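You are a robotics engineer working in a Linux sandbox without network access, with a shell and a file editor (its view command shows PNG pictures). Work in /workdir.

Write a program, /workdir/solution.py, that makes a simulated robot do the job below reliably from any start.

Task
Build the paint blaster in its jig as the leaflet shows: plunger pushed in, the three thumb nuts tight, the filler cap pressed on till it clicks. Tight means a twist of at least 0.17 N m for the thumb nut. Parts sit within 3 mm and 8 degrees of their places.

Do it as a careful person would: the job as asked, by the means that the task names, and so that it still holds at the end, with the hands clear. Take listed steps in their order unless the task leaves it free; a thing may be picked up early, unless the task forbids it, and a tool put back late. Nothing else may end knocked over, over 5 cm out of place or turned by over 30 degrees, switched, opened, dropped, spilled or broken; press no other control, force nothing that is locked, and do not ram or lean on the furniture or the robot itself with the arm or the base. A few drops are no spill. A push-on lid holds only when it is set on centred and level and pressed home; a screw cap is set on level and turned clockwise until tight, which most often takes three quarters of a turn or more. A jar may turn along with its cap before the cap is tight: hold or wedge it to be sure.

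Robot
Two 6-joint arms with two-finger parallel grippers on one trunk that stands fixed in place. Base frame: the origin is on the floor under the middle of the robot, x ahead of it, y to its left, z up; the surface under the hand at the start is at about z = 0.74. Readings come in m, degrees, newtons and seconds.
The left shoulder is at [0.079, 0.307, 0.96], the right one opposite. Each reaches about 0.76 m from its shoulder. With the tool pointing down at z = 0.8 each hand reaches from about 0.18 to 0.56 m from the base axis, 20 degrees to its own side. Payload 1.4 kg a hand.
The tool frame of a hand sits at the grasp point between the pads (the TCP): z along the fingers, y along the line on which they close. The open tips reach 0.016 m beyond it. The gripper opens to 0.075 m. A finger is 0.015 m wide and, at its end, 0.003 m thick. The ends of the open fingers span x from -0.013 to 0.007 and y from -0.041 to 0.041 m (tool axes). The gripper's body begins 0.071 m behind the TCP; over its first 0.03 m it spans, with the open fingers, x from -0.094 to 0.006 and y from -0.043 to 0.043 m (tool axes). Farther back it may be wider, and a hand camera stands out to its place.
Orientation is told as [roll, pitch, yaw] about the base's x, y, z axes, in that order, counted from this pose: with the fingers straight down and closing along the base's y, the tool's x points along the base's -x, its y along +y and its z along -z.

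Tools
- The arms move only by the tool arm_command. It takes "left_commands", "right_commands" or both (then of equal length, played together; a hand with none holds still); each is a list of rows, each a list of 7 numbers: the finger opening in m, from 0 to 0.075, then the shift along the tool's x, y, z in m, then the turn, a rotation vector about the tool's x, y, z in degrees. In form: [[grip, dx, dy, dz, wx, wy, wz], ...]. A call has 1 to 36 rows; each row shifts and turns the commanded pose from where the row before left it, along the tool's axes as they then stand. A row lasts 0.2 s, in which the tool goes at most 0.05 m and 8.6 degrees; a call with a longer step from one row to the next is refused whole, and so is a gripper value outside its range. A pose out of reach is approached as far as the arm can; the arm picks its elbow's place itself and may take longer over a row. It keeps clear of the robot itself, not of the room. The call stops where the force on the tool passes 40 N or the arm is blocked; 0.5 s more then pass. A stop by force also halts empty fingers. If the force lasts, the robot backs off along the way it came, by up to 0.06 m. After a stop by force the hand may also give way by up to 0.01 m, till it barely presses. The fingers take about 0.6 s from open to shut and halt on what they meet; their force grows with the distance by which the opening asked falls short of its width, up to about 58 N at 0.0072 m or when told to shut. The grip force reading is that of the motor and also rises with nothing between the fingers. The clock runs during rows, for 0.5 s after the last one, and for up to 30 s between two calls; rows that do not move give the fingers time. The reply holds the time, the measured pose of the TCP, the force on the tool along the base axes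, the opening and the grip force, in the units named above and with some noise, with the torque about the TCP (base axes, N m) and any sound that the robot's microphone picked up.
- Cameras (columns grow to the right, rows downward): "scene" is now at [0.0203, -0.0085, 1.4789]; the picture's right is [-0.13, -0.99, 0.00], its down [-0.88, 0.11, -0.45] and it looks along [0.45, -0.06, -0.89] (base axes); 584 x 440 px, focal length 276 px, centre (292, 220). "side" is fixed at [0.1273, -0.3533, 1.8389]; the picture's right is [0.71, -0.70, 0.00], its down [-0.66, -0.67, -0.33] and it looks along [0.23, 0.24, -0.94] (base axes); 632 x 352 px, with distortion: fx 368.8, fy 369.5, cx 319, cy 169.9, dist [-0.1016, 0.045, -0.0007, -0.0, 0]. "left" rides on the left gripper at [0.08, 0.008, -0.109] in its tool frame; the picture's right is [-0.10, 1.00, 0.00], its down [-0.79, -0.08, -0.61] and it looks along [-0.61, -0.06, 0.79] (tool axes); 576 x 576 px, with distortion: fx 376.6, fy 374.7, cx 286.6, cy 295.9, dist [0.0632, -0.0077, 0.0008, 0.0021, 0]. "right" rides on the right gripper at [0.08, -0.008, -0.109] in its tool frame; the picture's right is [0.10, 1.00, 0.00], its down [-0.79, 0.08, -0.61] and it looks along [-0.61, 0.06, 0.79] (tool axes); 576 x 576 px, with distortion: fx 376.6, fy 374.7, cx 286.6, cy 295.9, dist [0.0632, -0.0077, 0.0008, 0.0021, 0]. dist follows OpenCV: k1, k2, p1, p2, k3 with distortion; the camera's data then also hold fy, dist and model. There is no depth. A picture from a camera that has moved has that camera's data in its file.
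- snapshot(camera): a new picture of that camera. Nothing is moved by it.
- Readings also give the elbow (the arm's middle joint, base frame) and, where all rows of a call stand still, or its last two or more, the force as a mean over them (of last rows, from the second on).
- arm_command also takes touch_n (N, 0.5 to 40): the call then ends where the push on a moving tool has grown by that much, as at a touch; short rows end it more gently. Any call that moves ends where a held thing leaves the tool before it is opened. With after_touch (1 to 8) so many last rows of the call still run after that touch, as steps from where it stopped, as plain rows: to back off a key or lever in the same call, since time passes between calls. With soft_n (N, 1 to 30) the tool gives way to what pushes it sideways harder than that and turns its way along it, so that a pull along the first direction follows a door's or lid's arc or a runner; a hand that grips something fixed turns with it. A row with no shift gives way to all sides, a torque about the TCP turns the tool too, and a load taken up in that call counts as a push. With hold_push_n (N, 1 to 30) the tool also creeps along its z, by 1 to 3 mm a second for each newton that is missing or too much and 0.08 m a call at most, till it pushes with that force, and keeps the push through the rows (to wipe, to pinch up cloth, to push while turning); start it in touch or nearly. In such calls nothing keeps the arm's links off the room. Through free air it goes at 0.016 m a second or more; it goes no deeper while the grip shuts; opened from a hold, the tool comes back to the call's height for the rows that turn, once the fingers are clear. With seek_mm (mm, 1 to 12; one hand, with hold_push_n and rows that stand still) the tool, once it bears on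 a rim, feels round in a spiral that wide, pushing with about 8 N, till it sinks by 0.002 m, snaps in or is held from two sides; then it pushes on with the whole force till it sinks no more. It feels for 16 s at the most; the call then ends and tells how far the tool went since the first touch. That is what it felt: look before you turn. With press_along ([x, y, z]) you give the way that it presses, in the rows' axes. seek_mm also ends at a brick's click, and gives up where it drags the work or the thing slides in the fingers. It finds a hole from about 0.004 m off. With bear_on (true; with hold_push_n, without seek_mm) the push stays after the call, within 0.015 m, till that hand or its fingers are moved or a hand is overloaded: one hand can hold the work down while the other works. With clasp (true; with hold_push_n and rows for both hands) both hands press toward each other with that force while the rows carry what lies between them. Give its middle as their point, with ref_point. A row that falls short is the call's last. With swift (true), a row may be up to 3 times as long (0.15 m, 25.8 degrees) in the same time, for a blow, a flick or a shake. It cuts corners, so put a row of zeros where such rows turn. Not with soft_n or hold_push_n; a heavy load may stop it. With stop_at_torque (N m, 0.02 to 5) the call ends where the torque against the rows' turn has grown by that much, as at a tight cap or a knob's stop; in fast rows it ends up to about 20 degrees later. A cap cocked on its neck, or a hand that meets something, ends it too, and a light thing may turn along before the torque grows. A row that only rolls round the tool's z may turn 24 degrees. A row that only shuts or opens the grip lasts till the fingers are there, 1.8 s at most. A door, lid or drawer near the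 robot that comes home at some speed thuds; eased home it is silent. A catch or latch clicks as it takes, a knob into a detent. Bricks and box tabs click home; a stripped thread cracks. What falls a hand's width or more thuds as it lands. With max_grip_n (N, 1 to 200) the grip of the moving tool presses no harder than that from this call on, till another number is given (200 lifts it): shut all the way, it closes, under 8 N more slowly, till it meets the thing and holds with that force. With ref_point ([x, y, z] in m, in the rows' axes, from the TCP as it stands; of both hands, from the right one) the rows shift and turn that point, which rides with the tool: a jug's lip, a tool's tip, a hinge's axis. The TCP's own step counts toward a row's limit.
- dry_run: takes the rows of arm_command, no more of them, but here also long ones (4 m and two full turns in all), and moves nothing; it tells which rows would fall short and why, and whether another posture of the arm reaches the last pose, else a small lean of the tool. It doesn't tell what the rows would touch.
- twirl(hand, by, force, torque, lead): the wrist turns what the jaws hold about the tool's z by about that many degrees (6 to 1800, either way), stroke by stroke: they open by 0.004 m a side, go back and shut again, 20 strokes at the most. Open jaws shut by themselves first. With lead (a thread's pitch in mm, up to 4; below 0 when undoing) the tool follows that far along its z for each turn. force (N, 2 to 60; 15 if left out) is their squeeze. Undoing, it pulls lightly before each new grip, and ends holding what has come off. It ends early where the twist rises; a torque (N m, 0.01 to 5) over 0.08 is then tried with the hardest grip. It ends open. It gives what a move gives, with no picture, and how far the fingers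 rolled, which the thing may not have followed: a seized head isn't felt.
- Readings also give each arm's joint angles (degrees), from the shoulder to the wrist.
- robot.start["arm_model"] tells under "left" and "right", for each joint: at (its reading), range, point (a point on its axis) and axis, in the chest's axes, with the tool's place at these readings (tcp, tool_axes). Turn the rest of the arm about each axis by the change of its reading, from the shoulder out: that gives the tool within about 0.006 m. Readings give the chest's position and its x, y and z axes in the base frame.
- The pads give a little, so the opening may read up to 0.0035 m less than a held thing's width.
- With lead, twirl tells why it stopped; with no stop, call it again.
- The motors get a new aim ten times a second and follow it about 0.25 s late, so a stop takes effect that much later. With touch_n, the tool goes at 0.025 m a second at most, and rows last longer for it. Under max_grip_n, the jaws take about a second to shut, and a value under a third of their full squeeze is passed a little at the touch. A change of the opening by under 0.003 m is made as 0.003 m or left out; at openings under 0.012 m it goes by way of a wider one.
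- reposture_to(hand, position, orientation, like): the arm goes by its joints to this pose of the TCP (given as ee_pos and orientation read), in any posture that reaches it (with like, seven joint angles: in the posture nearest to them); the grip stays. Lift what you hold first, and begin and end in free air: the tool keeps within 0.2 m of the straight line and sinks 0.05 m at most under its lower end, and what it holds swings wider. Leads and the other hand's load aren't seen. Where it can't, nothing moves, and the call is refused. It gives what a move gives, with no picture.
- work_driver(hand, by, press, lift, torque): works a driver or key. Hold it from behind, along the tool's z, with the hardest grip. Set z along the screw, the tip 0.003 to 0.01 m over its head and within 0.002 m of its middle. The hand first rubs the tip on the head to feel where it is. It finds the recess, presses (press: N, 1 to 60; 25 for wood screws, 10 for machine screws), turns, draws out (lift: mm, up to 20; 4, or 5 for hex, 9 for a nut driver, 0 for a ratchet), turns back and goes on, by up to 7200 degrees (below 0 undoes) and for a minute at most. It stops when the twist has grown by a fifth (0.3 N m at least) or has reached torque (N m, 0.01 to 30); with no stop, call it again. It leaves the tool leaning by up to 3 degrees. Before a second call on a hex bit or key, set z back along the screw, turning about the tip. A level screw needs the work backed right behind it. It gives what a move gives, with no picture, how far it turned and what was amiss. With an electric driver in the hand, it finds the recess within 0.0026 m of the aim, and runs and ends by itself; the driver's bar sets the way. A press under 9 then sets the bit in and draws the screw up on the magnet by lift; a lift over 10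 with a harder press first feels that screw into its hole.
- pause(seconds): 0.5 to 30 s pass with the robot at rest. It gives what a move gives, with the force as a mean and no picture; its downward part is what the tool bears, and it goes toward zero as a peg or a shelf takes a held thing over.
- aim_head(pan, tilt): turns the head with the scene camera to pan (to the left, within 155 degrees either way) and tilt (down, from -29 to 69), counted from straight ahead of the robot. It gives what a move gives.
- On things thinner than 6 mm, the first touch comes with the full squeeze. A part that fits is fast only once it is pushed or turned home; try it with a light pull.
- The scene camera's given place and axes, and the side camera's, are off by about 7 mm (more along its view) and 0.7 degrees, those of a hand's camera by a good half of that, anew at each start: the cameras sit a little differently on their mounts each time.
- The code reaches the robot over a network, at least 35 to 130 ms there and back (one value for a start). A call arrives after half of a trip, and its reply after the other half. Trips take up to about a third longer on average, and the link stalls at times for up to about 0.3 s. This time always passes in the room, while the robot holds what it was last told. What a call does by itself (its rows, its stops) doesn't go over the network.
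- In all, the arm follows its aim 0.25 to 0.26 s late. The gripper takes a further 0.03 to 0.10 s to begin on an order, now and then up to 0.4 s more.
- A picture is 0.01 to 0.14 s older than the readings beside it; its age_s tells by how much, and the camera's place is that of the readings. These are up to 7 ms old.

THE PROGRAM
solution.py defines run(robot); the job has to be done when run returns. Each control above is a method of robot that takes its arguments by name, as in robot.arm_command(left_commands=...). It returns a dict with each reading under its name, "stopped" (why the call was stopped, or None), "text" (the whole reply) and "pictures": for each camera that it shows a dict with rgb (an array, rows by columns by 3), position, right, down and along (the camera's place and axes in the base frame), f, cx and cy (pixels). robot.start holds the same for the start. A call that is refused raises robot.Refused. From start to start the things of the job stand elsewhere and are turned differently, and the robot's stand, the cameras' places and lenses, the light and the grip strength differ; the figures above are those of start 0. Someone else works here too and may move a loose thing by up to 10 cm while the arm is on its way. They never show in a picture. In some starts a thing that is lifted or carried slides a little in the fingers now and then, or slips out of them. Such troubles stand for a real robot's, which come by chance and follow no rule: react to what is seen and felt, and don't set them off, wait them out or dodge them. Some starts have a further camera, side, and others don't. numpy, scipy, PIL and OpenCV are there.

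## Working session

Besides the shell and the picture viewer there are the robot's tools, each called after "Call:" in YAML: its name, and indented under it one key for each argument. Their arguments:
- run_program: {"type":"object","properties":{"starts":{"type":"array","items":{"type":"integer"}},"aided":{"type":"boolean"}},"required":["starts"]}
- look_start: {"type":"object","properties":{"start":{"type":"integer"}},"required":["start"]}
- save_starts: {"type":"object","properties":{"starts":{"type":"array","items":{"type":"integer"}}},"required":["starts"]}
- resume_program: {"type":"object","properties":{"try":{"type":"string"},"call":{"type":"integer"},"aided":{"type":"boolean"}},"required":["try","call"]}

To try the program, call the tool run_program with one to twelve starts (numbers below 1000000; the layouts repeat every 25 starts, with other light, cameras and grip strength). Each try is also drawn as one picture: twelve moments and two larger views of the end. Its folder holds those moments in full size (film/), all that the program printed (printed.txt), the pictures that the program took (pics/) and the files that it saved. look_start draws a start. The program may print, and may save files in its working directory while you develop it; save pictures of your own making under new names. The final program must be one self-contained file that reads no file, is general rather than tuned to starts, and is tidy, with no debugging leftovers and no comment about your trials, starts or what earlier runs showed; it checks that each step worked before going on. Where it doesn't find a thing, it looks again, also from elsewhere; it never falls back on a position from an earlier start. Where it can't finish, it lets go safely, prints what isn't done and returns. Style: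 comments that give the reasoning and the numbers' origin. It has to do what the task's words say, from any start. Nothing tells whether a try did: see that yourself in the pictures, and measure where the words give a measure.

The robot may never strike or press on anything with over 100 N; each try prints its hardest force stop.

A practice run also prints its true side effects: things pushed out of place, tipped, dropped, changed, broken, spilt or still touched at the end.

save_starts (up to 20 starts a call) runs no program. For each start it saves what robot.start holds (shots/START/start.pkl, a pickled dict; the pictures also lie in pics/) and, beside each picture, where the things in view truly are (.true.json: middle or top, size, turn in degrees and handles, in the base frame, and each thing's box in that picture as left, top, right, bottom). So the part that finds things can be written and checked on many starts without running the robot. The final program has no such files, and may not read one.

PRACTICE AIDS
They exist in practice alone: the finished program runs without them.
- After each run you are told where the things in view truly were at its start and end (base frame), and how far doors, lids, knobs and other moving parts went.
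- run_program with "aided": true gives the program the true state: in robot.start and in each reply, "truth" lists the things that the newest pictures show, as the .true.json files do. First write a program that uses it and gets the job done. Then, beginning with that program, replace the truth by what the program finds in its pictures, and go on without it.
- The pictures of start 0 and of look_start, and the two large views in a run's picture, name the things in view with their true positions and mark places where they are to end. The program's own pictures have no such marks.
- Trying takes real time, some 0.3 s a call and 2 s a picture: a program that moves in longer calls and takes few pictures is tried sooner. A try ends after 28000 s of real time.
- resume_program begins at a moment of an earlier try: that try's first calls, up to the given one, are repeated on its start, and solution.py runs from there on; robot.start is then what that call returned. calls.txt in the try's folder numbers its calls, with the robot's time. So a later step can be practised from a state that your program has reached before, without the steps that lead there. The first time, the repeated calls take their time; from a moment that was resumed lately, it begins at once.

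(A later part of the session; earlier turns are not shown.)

```bash
cd /workdir; cat src/a_geom.py src/d_arm.py
```

```text
import collections
import functools
import itertools

import cv2
import numpy as np
from scipy.spatial.transform import Rotation

# ---------------------------------------------------------------------------------------------
# Geometry. All lengths are in mm and all poses are 4 x 4 matrices; only Arm talks in metres.
# ---------------------------------------------------------------------------------------------
X, Y, Z = np.eye(3)


def unit(v):
    v = np.asarray(v, float)
    return v / np.maximum(np.linalg.norm(v, axis=-1, keepdims=True), 1e-12)


def rot(v):
    """Rotation matrix of a rotation vector in radians."""
    return cv2.Rodrigues(np.array(v, float))[0]


def rotvec(R):
    return Rotation.from_matrix(R[:3, :3]).as_rotvec()


def pose(R=None, p=(0, 0, 0)):
    T = np.eye(4)
    T[:3, 3] = p
    if R is not None:
        T[:3, :3] = R
    return T


def shift(x=0.0, y=0.0, z=0.0):
    return pose(None, (x, y, z))


def turn(axis, degrees):
    return pose(rot(unit(axis) * np.radians(degrees)))


def flat(x, y, z, yaw):
    return shift(x, y, z) @ turn(Z, yaw)


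def inv(T):
    return pose(T[:3, :3].T, -T[:3, :3].T @ T[:3, 3])


def apply(T, P):
    return np.asarray(P, float) @ T[:3, :3].T + T[:3, 3]


def twist(v):
    """The pose of a small motion: a shift in mm, then a rotation vector in radians."""
    return pose(rot(v[3:]), v[:3])


def untwist(T):
    return np.r_[T[:3, 3], rotvec(T)]


def yaw_of(T):
    return np.degrees(np.arctan2(T[1, 0], T[0, 0]))


def tilt_of(T):
    return np.degrees(np.arccos(np.clip(T[2, 2], -1, 1)))


def wrap(degrees, period=360.0):
    return (degrees + period / 2) % period - period / 2


def gap(A, B):
    """Distance in mm and angle in degrees between two poses."""
    d = untwist(inv(A) @ B)
    return np.linalg.norm(d[:3]), np.degrees(np.linalg.norm(d[3:]))


def square_up(R):
    u, _, vt = np.linalg.svd(np.array(R, float))
    return u @ vt


# A solid is convex and given as a stack of rings of points: an array (rings, corners, 3).
def prism(outline, z0, z1):
    o = np.array(outline, float)
    return np.array([np.c_[o, np.full(len(o), z)] for z in (z0, z1)])


def box(x0, x1, y0, y1, z0, z1):
    return prism([(x0, y0), (x1, y0), (x1, y1), (x0, y1)], z0, z1)


def lathe(x, y, profile, n=16, phase=0.0):
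    """Round solid about a vertical axis; the profile lists (radius, height)."""
    a = (np.arange(n) + phase) * 2 * np.pi / n
    return np.array([np.c_[x + r * np.cos(a), y + r * np.sin(a), np.full(n, z)] for r, z in profile])


def post(x, y, r, z0, z1, n=16):
    return lathe(x, y, [(r, z0), (r, z1)], n)


def along_x(solid):
    """Lay a solid down, so that its z becomes x (and its x, y become y, z)."""
    return solid[..., [2, 0, 1]]


def inset(outline, d):
    o = np.array(outline, float)
    t = unit(np.roll(o, -1, 0) - o)
    n = np.c_[-t[:, 1], t[:, 0]]
    m = np.roll(n, 1, 0)
    return o + d * (n + m) / (1 + (n * m).sum(1))[:, None]


def walls(outline, thick, z0, z1, notches=()):
    """Walls inside an anticlockwise outline. A notch is (side, axis, from, to, sill height)."""
    o, i = np.array(outline, float), inset(outline, thick)
    out = []
    for k in range(len(o)):
        k1 = (k + 1) % len(o)
        a, b = o[k], i[k]
        for _, axis, c0, c1, sill in [n for n in notches if n[0] == k]:
            for c, top in ((c0, z1), (c1, sill)):
                a1, b1 = a.copy(), b.copy()
                a1[axis] = b1[axis] = c
                out.append(prism([a, a1, b1, b], z0, top))
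                a, b = a1, b1
        out.append(prism([a, o[k1], i[k1], b], z0, z1))
    return out


def pocket(x, y, dx, dy, z0, z1, thick, yaw=0.0):
    """Low walls round an opening of dx by dy with its middle at x, y."""
    a, b = dx / 2 + thick, dy / 2 + thick
    return [apply(flat(x, y, 0, yaw), s) for s in walls([(-a, -b), (a, -b), (a, b), (-a, b)], thick, z0, z1)]
# ---------------------------------------------------------------------------------------------
# The arms. Link lengths and joint ranges are those of robot.start['arm_model']; both arms are
# alike once the joints are counted the same way round.
# ---------------------------------------------------------------------------------------------
UPPER, FORE, BEND = 264.0, 252.24, 13.76      # the elbow is straight when it reads BEND degrees
FLIP = pose(np.diag([-1.0, 1.0, -1.0]))       # the tool's axes when the fingers point straight down
WRIST_TO_TOOL = shift(-44, 0, -166.3) @ FLIP
# The joints keep 5 degrees off their stops, and the elbow 22 off the straight, where it loses control.
LOWEST, HIGHEST = np.array([(-110, -83, 36, -83, -83, -113), (110, 113, 170, 83, 83, 113)], float)
WIDE = 75.0         # the widest opening
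CRUISE = TABLE + 72     # the studs end 52 above the table; hand and load travel 20 higher
# What the readings don't know: joint offsets (degrees), the place of the arm's foot (mm), the
# camera's seat (mm, radians) and the play in the gears (degrees), which is new after every move.
ERROR_SPREAD = np.r_[[3.0] * 6, [12.0] * 3, spread_of(4.5, 0.45), [0.16] * 6]
# Measured by pressing on the board: the joints' stiffness in N m a radian, and their friction in degrees.
STIFFNESS = np.array([80, 80, 80, 10, 10, 10])
FRICTION = (0.3, 0.48, 0.25, 0.35, 0.28, 0.28)
OFFSETS, FOOT, SEAT, PLAY = slice(0, 6), slice(6, 9), slice(9, 15), slice(15, 21)


    """This attempt came to nothing, but another may do better."""


def forward(q):
    """The tool's pose, seen from the arm's foot, for six joint angles in degrees."""
    return (turn(Z, q[0]) @ shift(20) @ turn(Y, q[1]) @ shift(z=UPPER) @ turn(Y, q[2] - 90) @ shift(245, 0, 60)
            @ turn(Y, q[3] - 90) @ shift(z=-74) @ turn(X, q[4]) @ turn(Z, q[5]) @ WRIST_TO_TOOL)


def inverse(T):
    """The joint angles for one pose or many, elbow up. Out of reach, the elbow comes out bent backward."""
    x, y, z = np.moveaxis(T @ inv(WRIST_TO_TOOL), (-2, -1), (0, 1))[:3]
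    swing = np.arctan2(y[3], x[3])
    x, y = x * np.cos(swing) + y * np.sin(swing), y * np.cos(swing) - x * np.sin(swing)
    pitch = np.arctan2(x[2], z[2])
    out, up = x[3] + 74 * np.sin(pitch) - 20, z[3] + 74 * np.cos(pitch)
    c = (out ** 2 + up ** 2 - UPPER ** 2 - FORE ** 2) / (2 * UPPER * FORE)
    elbow = np.arccos(np.clip(c, -1, 1)) + np.minimum(1 - c, 0)
    lean = np.arctan2(out, up) - np.arctan2(FORE * np.sin(elbow), UPPER + FORE * np.cos(elbow))
    q = np.stack([swing, lean, elbow, pitch - lean - elbow, -np.arcsin(y[2]), np.arctan2(y[0], y[1])], -1)
    return np.degrees(q) + (0, 0, BEND, 180 - BEND, 0, 0)


def eased(poses, mm, degrees):
    """Poses along a path, at most that far apart, which start and end slowly."""
    steps = np.array([untwist(inv(A) @ B) for A, B in zip(poses, poses[1:])])
    length = np.maximum(np.linalg.norm(steps[:, :3], axis=1) / mm,
                        np.degrees(np.linalg.norm(steps[:, 3:], axis=1)) / degrees) + 1e-6
    rows = np.arange(np.ceil(length.sum() + min(length.sum(), 2)))
    speed = np.minimum(np.minimum(rows, rows[::-1]) + 1, 2.5)
    at = np.interp(np.cumsum(speed) / speed.sum() * length.sum(), np.r_[0, np.cumsum(length)], np.arange(len(poses)))
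    index = np.minimum(at.astype(int), len(steps) - 1)
    return [poses[i] @ twist(steps[i] * (s - i)) for i, s in zip(index, at)]


def slopes_of(predict, errors):
    back, probes = inv(predict(errors)), np.diag(ERROR_SPREAD * 1e-4)
    return np.array([untwist(back @ predict(errors + e)) for e in probes]).T / probes.diagonal()


def tool_at(p, yaw, lean=0.0, roll=0.0):
    """The tool at p with its camera behind it as seen along yaw, and the fingers leaning forward."""
    return flat(*p, yaw) @ turn(Y, -lean) @ turn(X, roll) @ FLIP


class Arm:
    """One arm with its camera. It takes and gives true poses in the world, and learns its own errors."""

    def __init__(self, robot, name):
        self.robot, self.name = robot, name
        self.side = 1 if name == 'left' else -1
        self.foot = np.array(robot.start['chest position']) * 1000 + (60, 300 * self.side, 0)
        self.errors, self.doubt = np.zeros(len(ERROR_SPREAD)), np.diag(ERROR_SPREAD ** 2)
        # Each joint's sag and friction in degrees, and their covariance.
        self.lag = np.c_[np.zeros(6), FRICTION]
        self.lag_doubt = np.tile(np.diag([0.3, 0.1]) ** 2, (6, 1, 1))
        self.opening, self.heard = WIDE, ''
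        # The part in the fingers, the grasp on it, and its pose in the tool frame.
        self.load = self.grasp = self.held = None
        self.take(robot.start)
        self.aim = self.read
        self.told_seat = inv(self.read) @ Picture(robot.start['pictures'][name]).told

    def take(self, reply):
        turned = Rotation.from_euler('xyz', reply[self.name + '_orientation'], degrees=True).as_matrix()
        self.read = pose(turned, np.array(reply[self.name + '_ee_pos']) * 1000) @ FLIP
        self.width = reply[self.name + '_gripper_width'] * 1000
        self.force, self.moment = (np.array(reply[self.name + key]) for key in ('_force', '_moment'))
        self.heard += str(reply.get('heard') or '')

    def placed(self, read, errors):
        q = inverse(shift(*-self.foot) @ read) + errors[OFFSETS] + errors[PLAY]
        return shift(*self.foot + errors[FOOT]) @ forward(q)

    @property
    def tool(self):
        return self.placed(self.read, self.errors)

    @property
    def holding(self):
        return self.load is not None and self.width > self.grasp.width - 6

    def seat(self, errors=None):
        """The camera's pose in the tool frame."""
        return self.told_seat @ twist((self.errors if errors is None else errors)[SEAT])

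    def joints(self, T):
        """What the joints read when the tool truly is at T."""
        return inverse(shift(*-self.foot - self.errors[FOOT]) @ T) - self.errors[OFFSETS] - self.errors[PLAY]

    def slack(self, T):
        """Degrees that the joints have to spare at T; below zero it is out of reach."""
        q = self.joints(T)
        return np.minimum(q - LOWEST, HIGHEST - q).min(-1)

    def camera(self, errors):
        return self.placed(self.read, errors) @ self.seat(errors)

    def bearing(self, p):
        return np.degrees(np.arctan2(p[1] - self.foot[1], p[0] - self.foot[0]))

    def facing(self, swing, out, z, lean=0.0):
        """The tool that far out from the foot, with its wrist straight."""
        return tool_at(apply(flat(*self.foot[:2], z, swing), (out, 0, 0)), swing, lean)

    def spread(self, predict):
        """The standard deviations of a pose that `predict` tells from the errors."""
        H = slopes_of(predict, self.errors)
        return np.sqrt((H @ self.doubt @ H.T).diagonal())

    def learn(self, predict, seen, cover):
        """Iterated Kalman step: such a pose was seen, with that covariance."""
        x = self.errors
        for _ in range(3):
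            H = slopes_of(predict, x)
            gain = self.doubt @ H.T @ np.linalg.inv(H @ self.doubt @ H.T + cover)
            x = self.errors + gain @ (untwist(inv(predict(x)) @ seen) + H @ (x - self.errors))
        self.errors, self.doubt = x, self.doubt - gain @ H @ self.doubt

    def touched(self, z):
        """Learns from the finger tips resting lightly on that level."""
        tips = np.array([(x, y * self.width, 16) for x in (-11, 7) for y in (-0.5, 0.5)])
        tip = shift(*tips[apply(self.tool, tips)[:, 2].argmin()])
        # The tips are felt about half a mm before they are seen to touch.
        seen = shift(*(self.tool @ tip)[:2, 3], z + 0.5)
        say('touched', (self.tool @ tip)[2, 3] - z - 0.5)  # dev
        self.learn(lambda e: shift(*(self.placed(self.read, e) @ tip)[:3, 3]), seen, np.diag([1e4, 1e4, 0.3 ** 2, 1, 1, 1]))

    def loosen(self, share):
        """After a move, that share of the play is unknown again."""
        keep = np.ones(len(self.errors))
        keep[PLAY] = np.sqrt(1 - share)
        self.errors = self.errors * keep
        self.doubt = self.doubt * np.outer(keep, keep) + np.diag((1 - keep ** 2) * ERROR_SPREAD ** 2)

    def send(self, aims, **options):
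        """Commands these (joint angles, opening) pairs, one a row."""
        aims = [(shift(*self.foot) @ forward(q), opening) for q, opening in aims]
        while aims:
            rows = []
            while aims and len(rows) < 36:
                # A step beyond the robot's limits of 50 mm and 8.6 degrees (thrice that if swift) is split.
                step, self.opening = untwist(inv(self.aim) @ aims[0][0]), float(np.clip(aims[0][1], 0, WIDE))
                size = max(np.linalg.norm(step[:3]) / 49, np.degrees(np.linalg.norm(step[3:])) / 8.5)
                size /= 3 if options.get('swift') else 1
                step = step / np.ceil(size) if size > 1 else step
                self.aim = self.aim @ twist(step) if size > 1 else aims.pop(0)[0]
                rows.append([self.opening / 1000, *(step[:3] / 1000).tolist(), *np.degrees(step[3:]).tolist()])
            reply = self.robot.arm_command(**{self.name + '_commands': rows}, **options)
            self.take(reply)
            if reply['stopped'] or 'out of reach' in reply['text']:
                # The robot has cut its commanded pose back, so the sag has to be learned anew.
                self.aim = self.read
                self.lag_doubt += np.diag([0.5, 0]) ** 2
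                raise Again(reply['stopped'] or 'the robot found a pose out of reach')

    def drive(self, legs, mm, degrees):
        """For each row along the legs: the joint angles, the way that each joint turns, and the opening."""
        start, opening = self.tool, self.opening
        rows = [(self.joints(start), np.zeros(6), opening)]
        for leg in legs:
            if np.isscalar(leg):
                # The arm follows a quarter of a second late: a row lets it arrive before the fingers move.
                opening = leg
                rows += [rows[-1], (*rows[-1][:2], opening)]
                continue
            path = [start] + eased([start, *np.reshape(leg, (-1, 4, 4))], mm, degrees)
            angles, start = self.joints(np.array(path)), path[-1]
            steps = np.diff(angles, axis=0)
            # A joint with under 0.04 degrees to go is better left alone.
            ways = np.sign(steps) * np.minimum(np.abs(steps).sum(0) / 0.04, 1) ** 2
            rows += [(q, way, opening) for q, way in zip(angles[1:], ways)]
        return map(np.array, zip(*rows[1:]))

    def move(self, *legs, mm=42.0, degrees=7.5, free=True, push=(0, 0, 0), **options):
        """Moves through the legs, each a pose, a list of poses or an opening, and comes to rest after each.

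        Friction holds each joint some tenths of a degree behind its aim, so the aim leads by that
        much; at the end it goes to the middle of the dead band, lest the joint creep. What a move
        through free air still misses teaches the sag and the friction.
        """
        q, ways, openings = self.drive(legs, mm, degrees)
        sag, stick = self.lag[:, 0] + self.give(push, (0, 0, 10)), self.lag[:, 1]
        free = free and not np.any(push)
        aims = list(zip(q + sag + stick * ways, openings))
        length = np.abs(np.diff(np.vstack([self.joints(self.tool), q]), axis=0)).sum(0)
        self.send([*aims, aims[-1], aims[-1], (q[-1] + sag, openings[-1])], **options)
        note('move', self.name, length, ways[-1], q[-1], self.joints(self.tool), self.lag.copy(), free, mm)  # dev
        if free:
            self.lag_doubt += np.diag([1, 0.03]) * min(0.02 + 0.005 * length.max(), 0.3) ** 2
            for j, miss in enumerate(q[-1] - self.joints(self.tool)):
                H, P = np.array([1, ways[-1, j]]), self.lag_doubt[j]
                if abs(H[1]) > 0.9:
                    gain = P @ H / (H @ P @ H + 0.15 ** 2)
                    self.lag[j] += gain * np.clip(miss, -0.8, 0.8)
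                    self.lag_doubt[j] = P - np.outer(gain, H @ P)
            self.lag[:, 1] = np.maximum(self.lag[:, 1], 0.02)
        self.loosen(min(1.0, 0.3 + length.max() / 10))

    def give(self, force, point):
        """How far each joint's aim must lie beyond it for that force (N) at a point in the tool frame."""
        q = self.joints(self.tool)
        slopes = np.array([apply(forward(q + d), point) - apply(forward(q), point) for d in np.eye(6) * 1e-3])
        return np.degrees(np.degrees(slopes @ force) / STIFFNESS)

    def fingers(self, opening, **options):
        self.send([(inverse(shift(*-self.foot) @ self.aim), opening)] * 2, **options)

    def snapshot(self):
        pic = Picture(self.robot.snapshot(camera=self.name)['pictures'][self.name])
        # The camera's told place is the newest reading, and with more digits.
        self.read = pic.told @ inv(self.told_seat)
        pic.cam = self.camera(self.errors)
        return pic
```

```bash
cd /workdir; cat src/b_vision.py
```

```text
# ---------------------------------------------------------------------------------------------
# Vision: bodies are modelled as convex solids, and their edges are laid over the pictures.
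# ---------------------------------------------------------------------------------------------
# Colours of upward faces as the cameras show them (RGB). They only predict the sign and the hue
# of the step across an edge. The last number is 0 where the brightness can't be foretold: metal
# mirrors the lamps, and white plastic is brighter or darker than the table as the shadows fall.
PAINTS = {
    'table': (178, 174, 160, 1), 'wood': (225, 185, 125, 1), 'teal': (35, 160, 148, 1),
    'blue': (45, 80, 205, 1), 'purple': (115, 45, 165, 1), 'white': (225, 220, 203, 0),
    'orange': (240, 115, 35, 1), 'red': (220, 45, 40, 1), 'pink': (240, 75, 135, 1),
    'yellow': (235, 205, 40, 1), 'black': (50, 50, 50, 1), 'hole': (10, 10, 10, 1),
    'metal': (125, 122, 118, 0), 'rod': (80, 80, 80, 1), 'finger': (48, 47, 44, 1),
}
PAINT_INDEX = {name: i for i, name in enumerate(PAINTS)}
PAINT_RGB = np.array([v[:3] for v in PAINTS.values()], float)
PAINT_SURE = np.array([v[3] for v in PAINTS.values()], bool)
# Brightness and two hue axes of the log of RGB. Shadows shift only the first.
OPPONENT = np.array([[1 / 3, 1 / 3, 1 / 3], [0.8, -0.8, 0], [0.5, 0.5, -1.0]], np.float32)


def tones(rgb):
    return np.log(np.asarray(rgb, np.float32) + 25) @ OPPONENT.T


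def disc(d):
    return cv2.getStructuringElement(cv2.MORPH_ELLIPSE, (int(d) | 1,) * 2)


# The clearances in mm that are told apart; below zero, bodies overlap.
MARGINS = (-2, 0, 1, 2, 3, 4, 6, 9, 13, 18, 25)


class Shape:
    """A body made of convex solids, with points along all its edges."""

    def __init__(self, items, step=2.0, rough=False):
        """items: (solid, name of its paint) pairs. A rough body is known by its texture alone."""
        verts, planes, edges = [], [], []
        for solid, _ in items:
            k, n = solid.shape[:2]
            idx = np.arange(k * n).reshape(k, n) + sum(map(len, verts))
            mid = solid.mean((0, 1))
            nxt = np.roll(solid, -1, 1)
            side = np.cross(nxt[1:] - solid[:-1], solid[1:] - nxt[:-1]).reshape(-1, 3)
            caps = [np.cross(solid[r] - mid, nxt[r] - mid).sum(0) for r in (0, -1)]
            at = np.vstack([((solid[1:] + nxt[:-1]) / 2).reshape(-1, 3), solid[0].mean(0), solid[-1].mean(0)])
            normal = unit(np.vstack([side] + caps))
            normal *= np.where(((at - mid) * normal).sum(1) < 0, -1, 1)[:, None]
            f0 = sum(map(len, planes))
            face = np.arange((k - 1) * n).reshape(k - 1, n) + f0
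            rings = np.vstack([np.full(n, f0 + (k - 1) * n), face, np.full(n, f0 + (k - 1) * n + 1)])
            for parts in ((idx, np.roll(idx, -1, 1), rings[:-1], rings[1:]),
                          (idx[:-1], idx[1:], np.roll(face, 1, 1), face)):
                edges.append(np.stack([a.ravel() for a in np.broadcast_arrays(*parts, len(verts))], 1))
            planes.append(np.c_[normal, -(at * normal).sum(1)])
            verts.append(solid.reshape(-1, 3))
        self.items, self.rough, self.cell = items, rough, step / 2.5
        self.paint = np.array([PAINT_INDEX[name] for _, name in items])
        self.verts, self.planes = np.vstack(verts), np.vstack(planes)
        self.faces = np.array([len(p) for p in planes])
        self.first_face = np.cumsum(self.faces) - self.faces
        self.first_vert = np.cumsum([0] + [len(v) for v in verts[:-1]])
        self.middle = (self.verts.min(0) + self.verts.max(0)) / 2
        self.radius = np.linalg.norm(self.verts - self.middle, axis=1).max()
        e = np.vstack(edges)
        length = np.linalg.norm(self.verts[e[:, 1]] - self.verts[e[:, 0]], axis=1)
        e, length = e[length > 0.3], length[length > 0.3]
        count = np.maximum(1, np.round(length / step)).astype(int)
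        self.frac = np.concatenate([(np.arange(c) + 0.5) / c for c in count])
        e, self.share = np.repeat(e, count, 0), np.repeat(length / count, count)
        a, b = self.verts[e[:, 0]], self.verts[e[:, 1]]
        self.ends, self.owner = e[:, :2], e[:, 4]
        self.points, self.tangents = a + (b - a) * self.frac[:, None], unit(b - a)
        self.n1, self.n2 = self.planes[e[:, 2], :3], self.planes[e[:, 3], :3]
        # Faces that meet at under 35 degrees are facets of something round: no crease shows.
        self.sharp = (self.n1 * self.n2).sum(1) < 0.82

    def depth_of(self, P):
        """How deep the points lie in the body; below zero outside, never more than they are away."""
        d = P @ self.planes[:, :3].T + self.planes[:, 3]
        return -np.maximum.reduceat(d, self.first_face, 1).min(1)

    def skin(self):
        """Points all over the surface, about a twelfth of each solid's size apart."""
        out = []
        for solid, _ in self.items:
            apart = max(1.5, np.ptp(solid, axis=(0, 1)).max() / 12)
            ends = [np.broadcast_to(ring.mean(0), solid[:1].shape) for ring in (solid[0], solid[-1])]
            P = np.concatenate([ends[0], solid, ends[1]])
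            # First from ring to ring, then round each ring.
            for closed in (False, True):
                P = np.concatenate([np.linspace(a, b, int(np.abs(b - a).max() / apart) + 1, endpoint=False)
                                    for a, b in zip(P, np.roll(P, -1, 0) if closed else P[1:])]).swapaxes(0, 1)
            P = P.reshape(-1, 3)
            out.append(P[np.unique(np.round(P / apart * 1.5), axis=0, return_index=True)[1]])
        return np.vstack(out + [self.verts])

    def roofs(self):
        """A map of the body's height, grown by each of the margins, and the place of its first cell."""
        corner = self.verts.min(0)[:2] - MARGINS[-1] - 2 * self.cell
        size = np.ceil((self.verts.max(0)[:2] + MARGINS[-1] + 2 * self.cell - corner) / self.cell).astype(int)
        grid = corner + self.cell * (np.indices(size).reshape(2, -1).T + 0.5)
        # Seen from 100 m above, the rays are as good as parallel.
        above, rays = pose(np.diag([1, -1, -1]), (0, 0, 1e5)), np.c_[grid * (1e-5, -1e-5), np.ones(len(grid))]
        depth = np.concatenate([cast([(self, above)], some)[0] for some in np.array_split(rays, 16)])
        roof = np.maximum(1e5 - depth, -1e3).reshape(size).astype(np.float32)
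        return np.dstack([(cv2.dilate if m > 0 else cv2.erode)(roof, disc(2 * round(abs(m) / self.cell))) + m
                          for m in MARGINS]), corner

    def roof_at(self, P):
        roofs, corner = self.roofs
        i, j = np.clip((P[:, :2] - corner) / self.cell, 0, np.array(roofs.shape[:2]) - 1).astype(int).T
        return roofs[i, j]

    def room(self, P):
        """The largest margin that the points keep from the body as they come down on it from above."""
        P = P[P[:, 2] < self.verts[:, 2].max() + MARGINS[-1]]
        free = (self.roof_at(P) < P[:, 2:]).all(0).sum()
        return MARGINS[free - 1] if free else -5


def cast(bodies, rays):
    """First hits of camera rays (z = 1) on (shape, pose in the camera) pairs.

    Gives the depth, the face's normal, the paint and the index of the body (-1: none).
    """
    depth, normal = np.full(len(rays), np.inf), np.zeros((len(rays), 3))
    paint, who = np.zeros(len(rays), int), np.full(len(rays), -1)
    for index, (shape, T) in enumerate(bodies):
        V = apply(T, shape.verts)
        uv = V[:, :2] / np.maximum(V[:, 2:], 1e-3)
        lo, hi = np.minimum.reduceat(uv, shape.first_vert), np.maximum.reduceat(uv, shape.first_vert)
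        near = np.nonzero(((rays[:, :2] >= lo.min(0)) & (rays[:, :2] <= hi.max(0))).all(1))[0]
        u, v = rays[near, :1], rays[near, 1:2]
        r, s = np.nonzero((u >= lo[:, 0]) & (u <= hi[:, 0]) & (v >= lo[:, 1]) & (v <= hi[:, 1]))
        if not len(r):
            continue
        r, count = near[r], shape.faces[s]
        start = np.cumsum(count) - count
        face = np.repeat(shape.first_face[s] - start, count) + np.arange(count.sum())
        n = shape.planes[:, :3] @ T[:3, :3].T
        d = shape.planes[:, 3] - n @ T[:3, 3]
        rate = n[face, 0] * np.repeat(rays[r, 0], count) + n[face, 1] * np.repeat(rays[r, 1], count) + n[face, 2]
        t = -d[face] / np.where(np.abs(rate) < 1e-9, 1e-9, rate)
        inward = rate <= -1e-9
        enter = np.maximum.reduceat(np.where(inward, t, -np.inf), start)
        leave = np.minimum.reduceat(np.where(inward, np.inf, t), start)
        entry = np.maximum.reduceat(np.where(t == np.repeat(enter, count), face, 0), start)
        hit = np.nonzero((enter < leave) & (enter > 0) & (enter < depth[r]))[0]
        hit = hit[np.argsort(-enter[hit])]
        depth[r[hit]], normal[r[hit]] = enter[hit], n[entry[hit]]
        paint[r[hit]], who[r[hit]] = shape.paint[s[hit]], index
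    return depth, normal, paint, who


class Picture:
    """One picture with its lens. `cam` is the camera's pose: as told at first, then as corrected."""

    def __init__(self, data):
        self.rgb = np.asarray(data['rgb'])
        self.size = np.array(self.rgb.shape[1::-1])
        self.f = np.array([data['f'], data.get('fy') or data['f']], float)
        self.c = np.array([data['cx'], data['cy']], float)
        self.dist = np.zeros(5) if data.get('dist') is None else np.array(data['dist'], float)
        axes = np.array([data['right'], data['down'], data['along']], float).T
        self.cam = self.told = pose(square_up(axes), np.array(data['position']) * 1000)

    def project(self, P):
        """Pixels of points given in the camera's frame."""
        z = np.maximum(P[..., 2], 1)
        x, y = P[..., 0] / z, P[..., 1] / z
        r = np.minimum(x * x + y * y, 2.5)
        k1, k2, p1, p2, k3 = self.dist
        g = 1 + r * (k1 + r * (k2 + r * k3))
        return np.stack([x * g + 2 * p1 * x * y + p2 * (r + 2 * x * x),
                         y * g + p1 * (r + 2 * y * y) + 2 * p2 * x * y], -1) * self.f + self.c

    def pixels(self, P):
        return self.project(apply(inv(self.cam), P))

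    def rays(self, px):
        K = np.array([[self.f[0], 0, self.c[0]], [0, self.f[1], self.c[1]], [0, 0, 1]])
        xy = cv2.undistortPoints(np.array(px, float).reshape(-1, 1, 2), K, self.dist).reshape(-1, 2)
        return np.c_[xy, np.ones(len(xy))]

    def on_level(self, px, z):
        """Where the pixels' rays meet the level z."""
        r = self.rays(px) @ self.cam[:3, :3].T
        return self.cam[:3, 3] + r * ((z - self.cam[2, 3]) / np.minimum(r[:, 2:], -1e-3))

    def inside(self, px, margin=3):
        return ((px > margin) & (px < self.size - 1 - margin)).all(-1)

    def scale(self, p):
        """Pixels to the mm at a point."""
        return self.f[0] / max(apply(inv(self.cam), p)[2], 20)

    @functools.lru_cache(8)
    def layer(self, blur, pitch=0):
        """The picture smoothed; with a pitch in pixels, bright just where it has stripes that fine."""
        image = self.rgb.astype(np.float32)
        if pitch:
            grey = np.log(cv2.GaussianBlur(image.mean(2), (0, 0), 0.6) + 25)
            lines = np.maximum(*(cv2.morphologyEx(grey, op, disc(pitch * 0.8 + 2))
                                 for op in (cv2.MORPH_TOPHAT, cv2.MORPH_BLACKHAT)))
            lines = cv2.morphologyEx(np.clip((lines - 0.06) / 0.1, 0, 1), cv2.MORPH_CLOSE, disc(pitch * 1.2))
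            image = np.dstack([60 + 100 * cv2.morphologyEx(lines, cv2.MORPH_OPEN, disc(pitch * 1.6))] * 3)
        return cv2.GaussianBlur(image, (0, 0), blur)


def sample(image, px):
    px = px.astype(np.float32)
    return cv2.remap(image, px[..., 0], px[..., 1], cv2.INTER_LINEAR, borderMode=cv2.BORDER_REPLICATE)


class Edges:
    """The edge points of one body that should show in a picture, and the colour step across each."""

    def __init__(self, pic, shape, T, others=(), most=600):
        self.pic, self.shape = pic, shape
        # The turns of the spring are 3.4 mm apart.
        self.pitch = max(2, round(3.4 * pic.scale(apply(T, shape.middle)))) if shape.rough else 0
        eye = inv(pic.cam)
        bodies = [(s, eye @ B) for s, B in [(shape, T)] + list(others)]
        T, up = bodies[0][1], eye[:3, 2]
        sight = inv(T)[:3, 3] - shape.points
        a, b = (sight * shape.n1).sum(1) > 0, (sight * shape.n2).sum(1) > 0
        i = np.nonzero((a != b) | (a & shape.sharp))[0]
        P = apply(T, shape.points[i])
        keep = pic.inside(pic.project(P)) & (P[:, 2] > 20) & (np.hypot(P[:, 0], P[:, 1]) < 1.55 * P[:, 2])
        thin = max(1.0, keep.sum() / most)
        self.framed = keep.mean() if len(keep) else 0.0
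        keep = np.nonzero(keep)[0][np.arange(0, keep.sum() - 0.5, thin).astype(int)]
        i, P = i[keep], P[keep]
        # Two rays pass a hair to either side of each point and tell what is seen there.
        across = np.cross(P, shape.tangents[i] @ T[:3, :3].T)
        slant = np.linalg.norm(across, axis=1) / np.linalg.norm(P, axis=1)
        both = np.vstack([P + 0.06 * unit(across), P - 0.06 * unit(across)])
        depth, normal, paint, who = (v.reshape((2, len(i)) + v.shape[1:]) for v in cast(bodies, both / both[:, 2:]))
        # Light comes from above: upright faces get about a third of what level ones get.
        normal[who < 0] = up
        shade = 0.38 + 0.62 * np.clip(normal @ up, -0.2, 1)
        look = tones(PAINT_RGB[paint] * shade[..., None])
        step = look[0] - look[1]
        self.outline = paint[0] != paint[1]
        if shape.rough:
            step = np.outer((who[0] == 0) * 1.0 - (who[1] == 0), X)
        # Shadows change the brightness and not the hue, so the hue leads wherever it changes.
        coloured = np.linalg.norm(step[:, 1:], axis=1) > 0.3
        sure = PAINT_SURE[paint].all(0) | (paint == PAINT_INDEX['white']).all(0) | shape.rough
        self.gain = np.where(coloured[:, None], (0.3, 1, 1), 1)
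        step *= self.gain
        step[~sure, 0] = 0
        # Seen at under 17 degrees, a glossy side mirrors what lies at its foot. Then the foot doesn't
        # show, and the upper edge shows in colours that can't be foretold.
        mirror = ((np.abs((normal * unit(P)).sum(2)) < 0.3) & (np.abs(normal @ up) < 0.5) & (who == 0)).any(0) & shape.sharp[i]
        foot = mirror & self.outline & (np.abs(shape.tangents[i] @ T[:3, :3].T @ up) < 0.5)
        sure &= ~mirror
        self.signed = (coloured & ~mirror) | (sure & (np.linalg.norm(step, axis=1) > 0.15))
        self.step, self.index = unit(step), i
        # An outline between two paints is a true step; a crease is rounded and only shaded.
        self.weight = np.where(self.outline, 1.0, 0.5) * np.minimum(
            thin * shape.share[i] * slant * pic.f[0] / P[:, 2] / 4, 1.5)
        hidden = depth.max(0) < P[:, 2] - 1.0
        self.clear = self.framed * (1 - (hidden & (who > 0).any(0)).sum() / max(len(i), 1))
        shows = self.signed | (~sure & (self.outline | ((normal[0] * normal[1]).sum(1) < 0.82)))
        own = (who == 0).any(0) & ((who == 0) | (depth > P[:, 2] - 1.0)).all(0)
        self.only(~hidden & ~foot & own & (slant > 0.2) & shows)

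    def only(self, keep):
        for name in ('index', 'step', 'gain', 'signed', 'outline', 'weight'):
            setattr(self, name, getattr(self, name)[keep])
        return self

    def lay(self, T):
        """The points' pixels, the normals there, and how a pixel moves as its point moves in the body."""
        T = inv(self.pic.cam) @ T
        P = apply(T, self.shape.points[self.index])
        px = self.pic.project(P)
        slope = np.stack([self.pic.project(P + 0.05 * T[:3, k]) - px for k in range(3)], 2) / 0.05
        t = unit(np.einsum('nij,nj->ni', slope, self.shape.tangents[self.index]))
        return px, np.c_[-t[:, 1], t[:, 0]], slope

    def likeness(self, rise):
        """How much of each rise (points, places, tones) is of the kind that the point expects."""
        rise = rise * self.gain[:, None].astype(np.float32)
        along = np.maximum(np.einsum('nsc,nc->ns', rise, self.step.astype(np.float32)), 0)
        whole = np.sqrt(np.einsum('nsc,nsc->ns', rise, rise)) + 1e-6
        # Edges between two greys are faint; they count from half the strength on.
        return np.where(self.signed[:, None], along ** 3 / whole ** 2, 2 * whole)

    def match(self, T, reach):
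        """Offsets in pixels to the like steps in the picture, sought about `reach` pixels round.

        Also gives how sure each is (0 to 1) and how it changes as the point moves in the body's axes.
        """
        px, n, slope = self.lay(T)
        coarse = max(1, round(reach / 3))
        image = self.pic.layer(0.6 * coarse, self.pitch)
        half = round(2.5 * reach / coarse + 2)
        s = np.arange(-half, half + 0.1, 0.5) * coarse
        line, t = px[:, None] + n[:, None] * s[:, None], n[:, None, ::-1] * (1, -1)
        v = sum(sample(image, line + k * t) for k in (-1.2, 0, 1.2)) / 3
        # Steps are taken relative to one level for each line: a log would pull them to the dark side.
        level = v[:, np.abs(s) <= reach + 1.5].mean(1, keepdims=True) + 25
        g = self.likeness(((v[:, 2:] - v[:, :-2]) / level) @ OPPONENT.T)
        left, mid, right = g[:, :-2], g[:, 1:-1], g[:, 2:]
        at = s[2:-2] + 0.25 * coarse * (left - right) / np.minimum(left - 2 * mid + right, -1e-9)
        # Each peak votes by its strength (a step of 6% a pixel counts half) and by its nearness.
        vote = np.where((mid >= left) & (mid > right), mid ** 2 / (mid ** 2 + 0.06 ** 2), 0)
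        at = np.where(vote > 0, at, 0)
        vote *= np.exp(-0.5 * (at / reach) ** 2)
        total = np.maximum(vote.sum(1), 1e-9)
        offset = (vote * at).sum(1) / total
        spread = (vote * (at - offset[:, None]) ** 2).sum(1) / total
        sure = np.minimum(total, 1) / (1 + spread / (0.4 + 0.25 * reach ** 2))
        return offset, sure, np.einsum('ni,nij->nj', n, slope)


def spread_of(mm, degrees):
    """Six standard deviations, in the units of a twist."""
    return np.r_[np.broadcast_to(mm, 3), np.radians(np.broadcast_to(degrees, 3))]


class Fit:
    """Draws a body's edges onto those in a picture, from coarse to fine.

    The body is expected at `prior`, give or take `spread` along and about the axes of `frame`.
    T is the pose found, score the share of its edges that the picture bears out, and info the
    information that the picture gives on a twist in that frame.
    """

    def __init__(self, pic, shape, T, spread, reach, others=(), frame=None, prior=None, most=600):
        prior = T if prior is None else prior
        F = shift(*apply(prior, shape.middle)) if frame is None else frame
        self.given = pic, shape, prior, F[:3, :3] * spread[:3]
        self.T, self.score, self.info, self.clear, self.length = T, 0.0, np.zeros((6, 6)), 0.0, 0.0
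        for reach in [r for r in (24, 16, 11, 7.5, 5, 3.3, 2.2, 1.5) if r <= reach] + [1.0]:
            edges = Edges(pic, shape, self.T, others, most)
            if reach > 3 and edges.outline.sum() > 12:
                edges.only(edges.outline)
            if len(edges.index) < 6:
                self.score = 0.0
                return
            for _ in range(3):
                offset, sure, G = edges.match(self.T, reach)
                B = inv(F) @ self.T
                G = G @ B[:3, :3].T
                J = np.c_[G, np.cross(apply(B, shape.points[edges.index]), G)]
                # The points' errors aren't independent: one of unit weight is taken as good to a pixel.
                w = sure * edges.weight / max(1.0, reach / 2) ** 2
                self.info = J.T @ (J * w[:, None])
                away = untwist(B @ inv(prior) @ F)
                d = np.linalg.solve(self.info + np.diag(spread ** -2.0), J.T @ (w * offset) - away / spread ** 2)
                self.T = F @ twist(d) @ B
            self.score = np.average(sure, weights=edges.weight)
            self.clear, self.length = edges.clear, 4 * edges.weight.sum()

    @property
    def tempered(self):
        """Blur lets a small body's size tell its distance only to 1.5%; there the prior keeps its say."""
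        pic, shape, prior, root = self.given
        p, P = apply(prior, shape.middle), root @ root.T
        moved, sight = apply(self.T, shape.middle) - p, 0.015 * (p - pic.cam[:3, 3])
        return shift(*P @ np.linalg.solve(P + np.outer(sight, sight), moved) - moved) @ self.T


def search(pic, shape, T, radius, turns, others=(), count=4, pivot=None):
    """The likeliest poses of a body that lies as at T, but shifted and turned on its level."""
    middle = apply(T, shape.middle if pivot is None else pivot)
    scale = pic.scale(middle)
    # The grid is a 15th of the body's radius wide, but between 1.3 and 5 pixels.
    cell = np.clip(shape.radius * scale / 15, 1.3, 5)
    steps = np.arange(-round(radius * scale / cell), round(radius * scale / cell) + 1) * cell / scale
    grid = np.array([(x, y, 0) for x in steps for y in steps if np.hypot(x, y) <= radius + 1])
    eye, found, slopes = inv(pic.cam), [], None
    for angle in turns:
        B = shift(*middle) @ turn(Z, angle) @ shift(*-middle) @ T
        edges = Edges(pic, shape, B, most=160)
        if len(edges.index) < 8:
            continue
        if slopes is None:
            blur = round(cell * 0.6, 1)
            slopes = np.dstack(np.gradient(tones(pic.layer(blur, edges.pitch)) * (blur / 0.6) ** 0.5, axis=(1, 0)))
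        n = edges.lay(B)[1].astype(np.float32)[:, None]
        px = pic.project(apply(eye @ B, shape.points[edges.index])[:, None] + grid @ eye[:3, :3].T)
        g = slopes[tuple(np.clip(px + 0.5, 0, pic.size - 1).astype(int).T[::-1].swapaxes(1, 2))]
        like = edges.likeness(g[..., :3] * n[..., :1] + g[..., 3:] * n[..., 1:])
        stray = edges.likeness(g[..., :3] * n[..., 1:] - g[..., 3:] * n[..., :1])
        # A step counts if it runs along the edge, not across it.
        vote = like ** 2 / (like ** 2 + 6 * stray ** 2 + 0.04 ** 2) * pic.inside(px)
        score = edges.weight @ vote / edges.weight.sum()
        for k in np.argsort(-score)[:12]:
            found.append((score[k], shift(*grid[k]) @ B))
    best = []
    for _, B in sorted(found, key=lambda f: -f[0]):
        if all(np.abs(apply(B, shape.verts) - apply(C, shape.verts)).max() > 3.5 * cell / scale for C in best):
            best.append(B)
            if len(best) == count:
                break
    return [Fit(pic, shape, B, spread_of((6, 6, 1.5), (0.7, 0.7, 8)), 1.7 * cell, others, most=250) for B in best]


def patches(mask):
    """The pixels of each connected patch of a mask, the largest first."""
    count, labels, stats, _ = cv2.connectedComponentsWithStats(mask.astype(np.uint8))
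    return [np.argwhere(labels == k)[:, ::-1] for k in 1 + np.argsort(-stats[1:count, 4]) if stats[k, 4] >= 12]


def hued(pic, paint, table):
    """A mask of the pixels in that paint. The hue is counted from the table's, which undoes a colour cast."""
    hue = tones(pic.layer(0.6))[..., 1:]
    hue = hue - np.median(hue[table], axis=0)
    like = (tones(PAINTS[paint][:3]) - tones(PAINTS['table'][:3]))[1:]
    along = hue @ like / (like @ like)
    # The nearest two paints, yellow and orange, are 21 degrees of hue apart.
    same = (along > 0.45) & (along < 1.9) & (hue @ unit(like) > np.cos(np.radians(19)) * np.linalg.norm(hue, axis=2))
    return cv2.morphologyEx(same.astype(np.uint8), cv2.MORPH_OPEN, disc(3)) > 0
```

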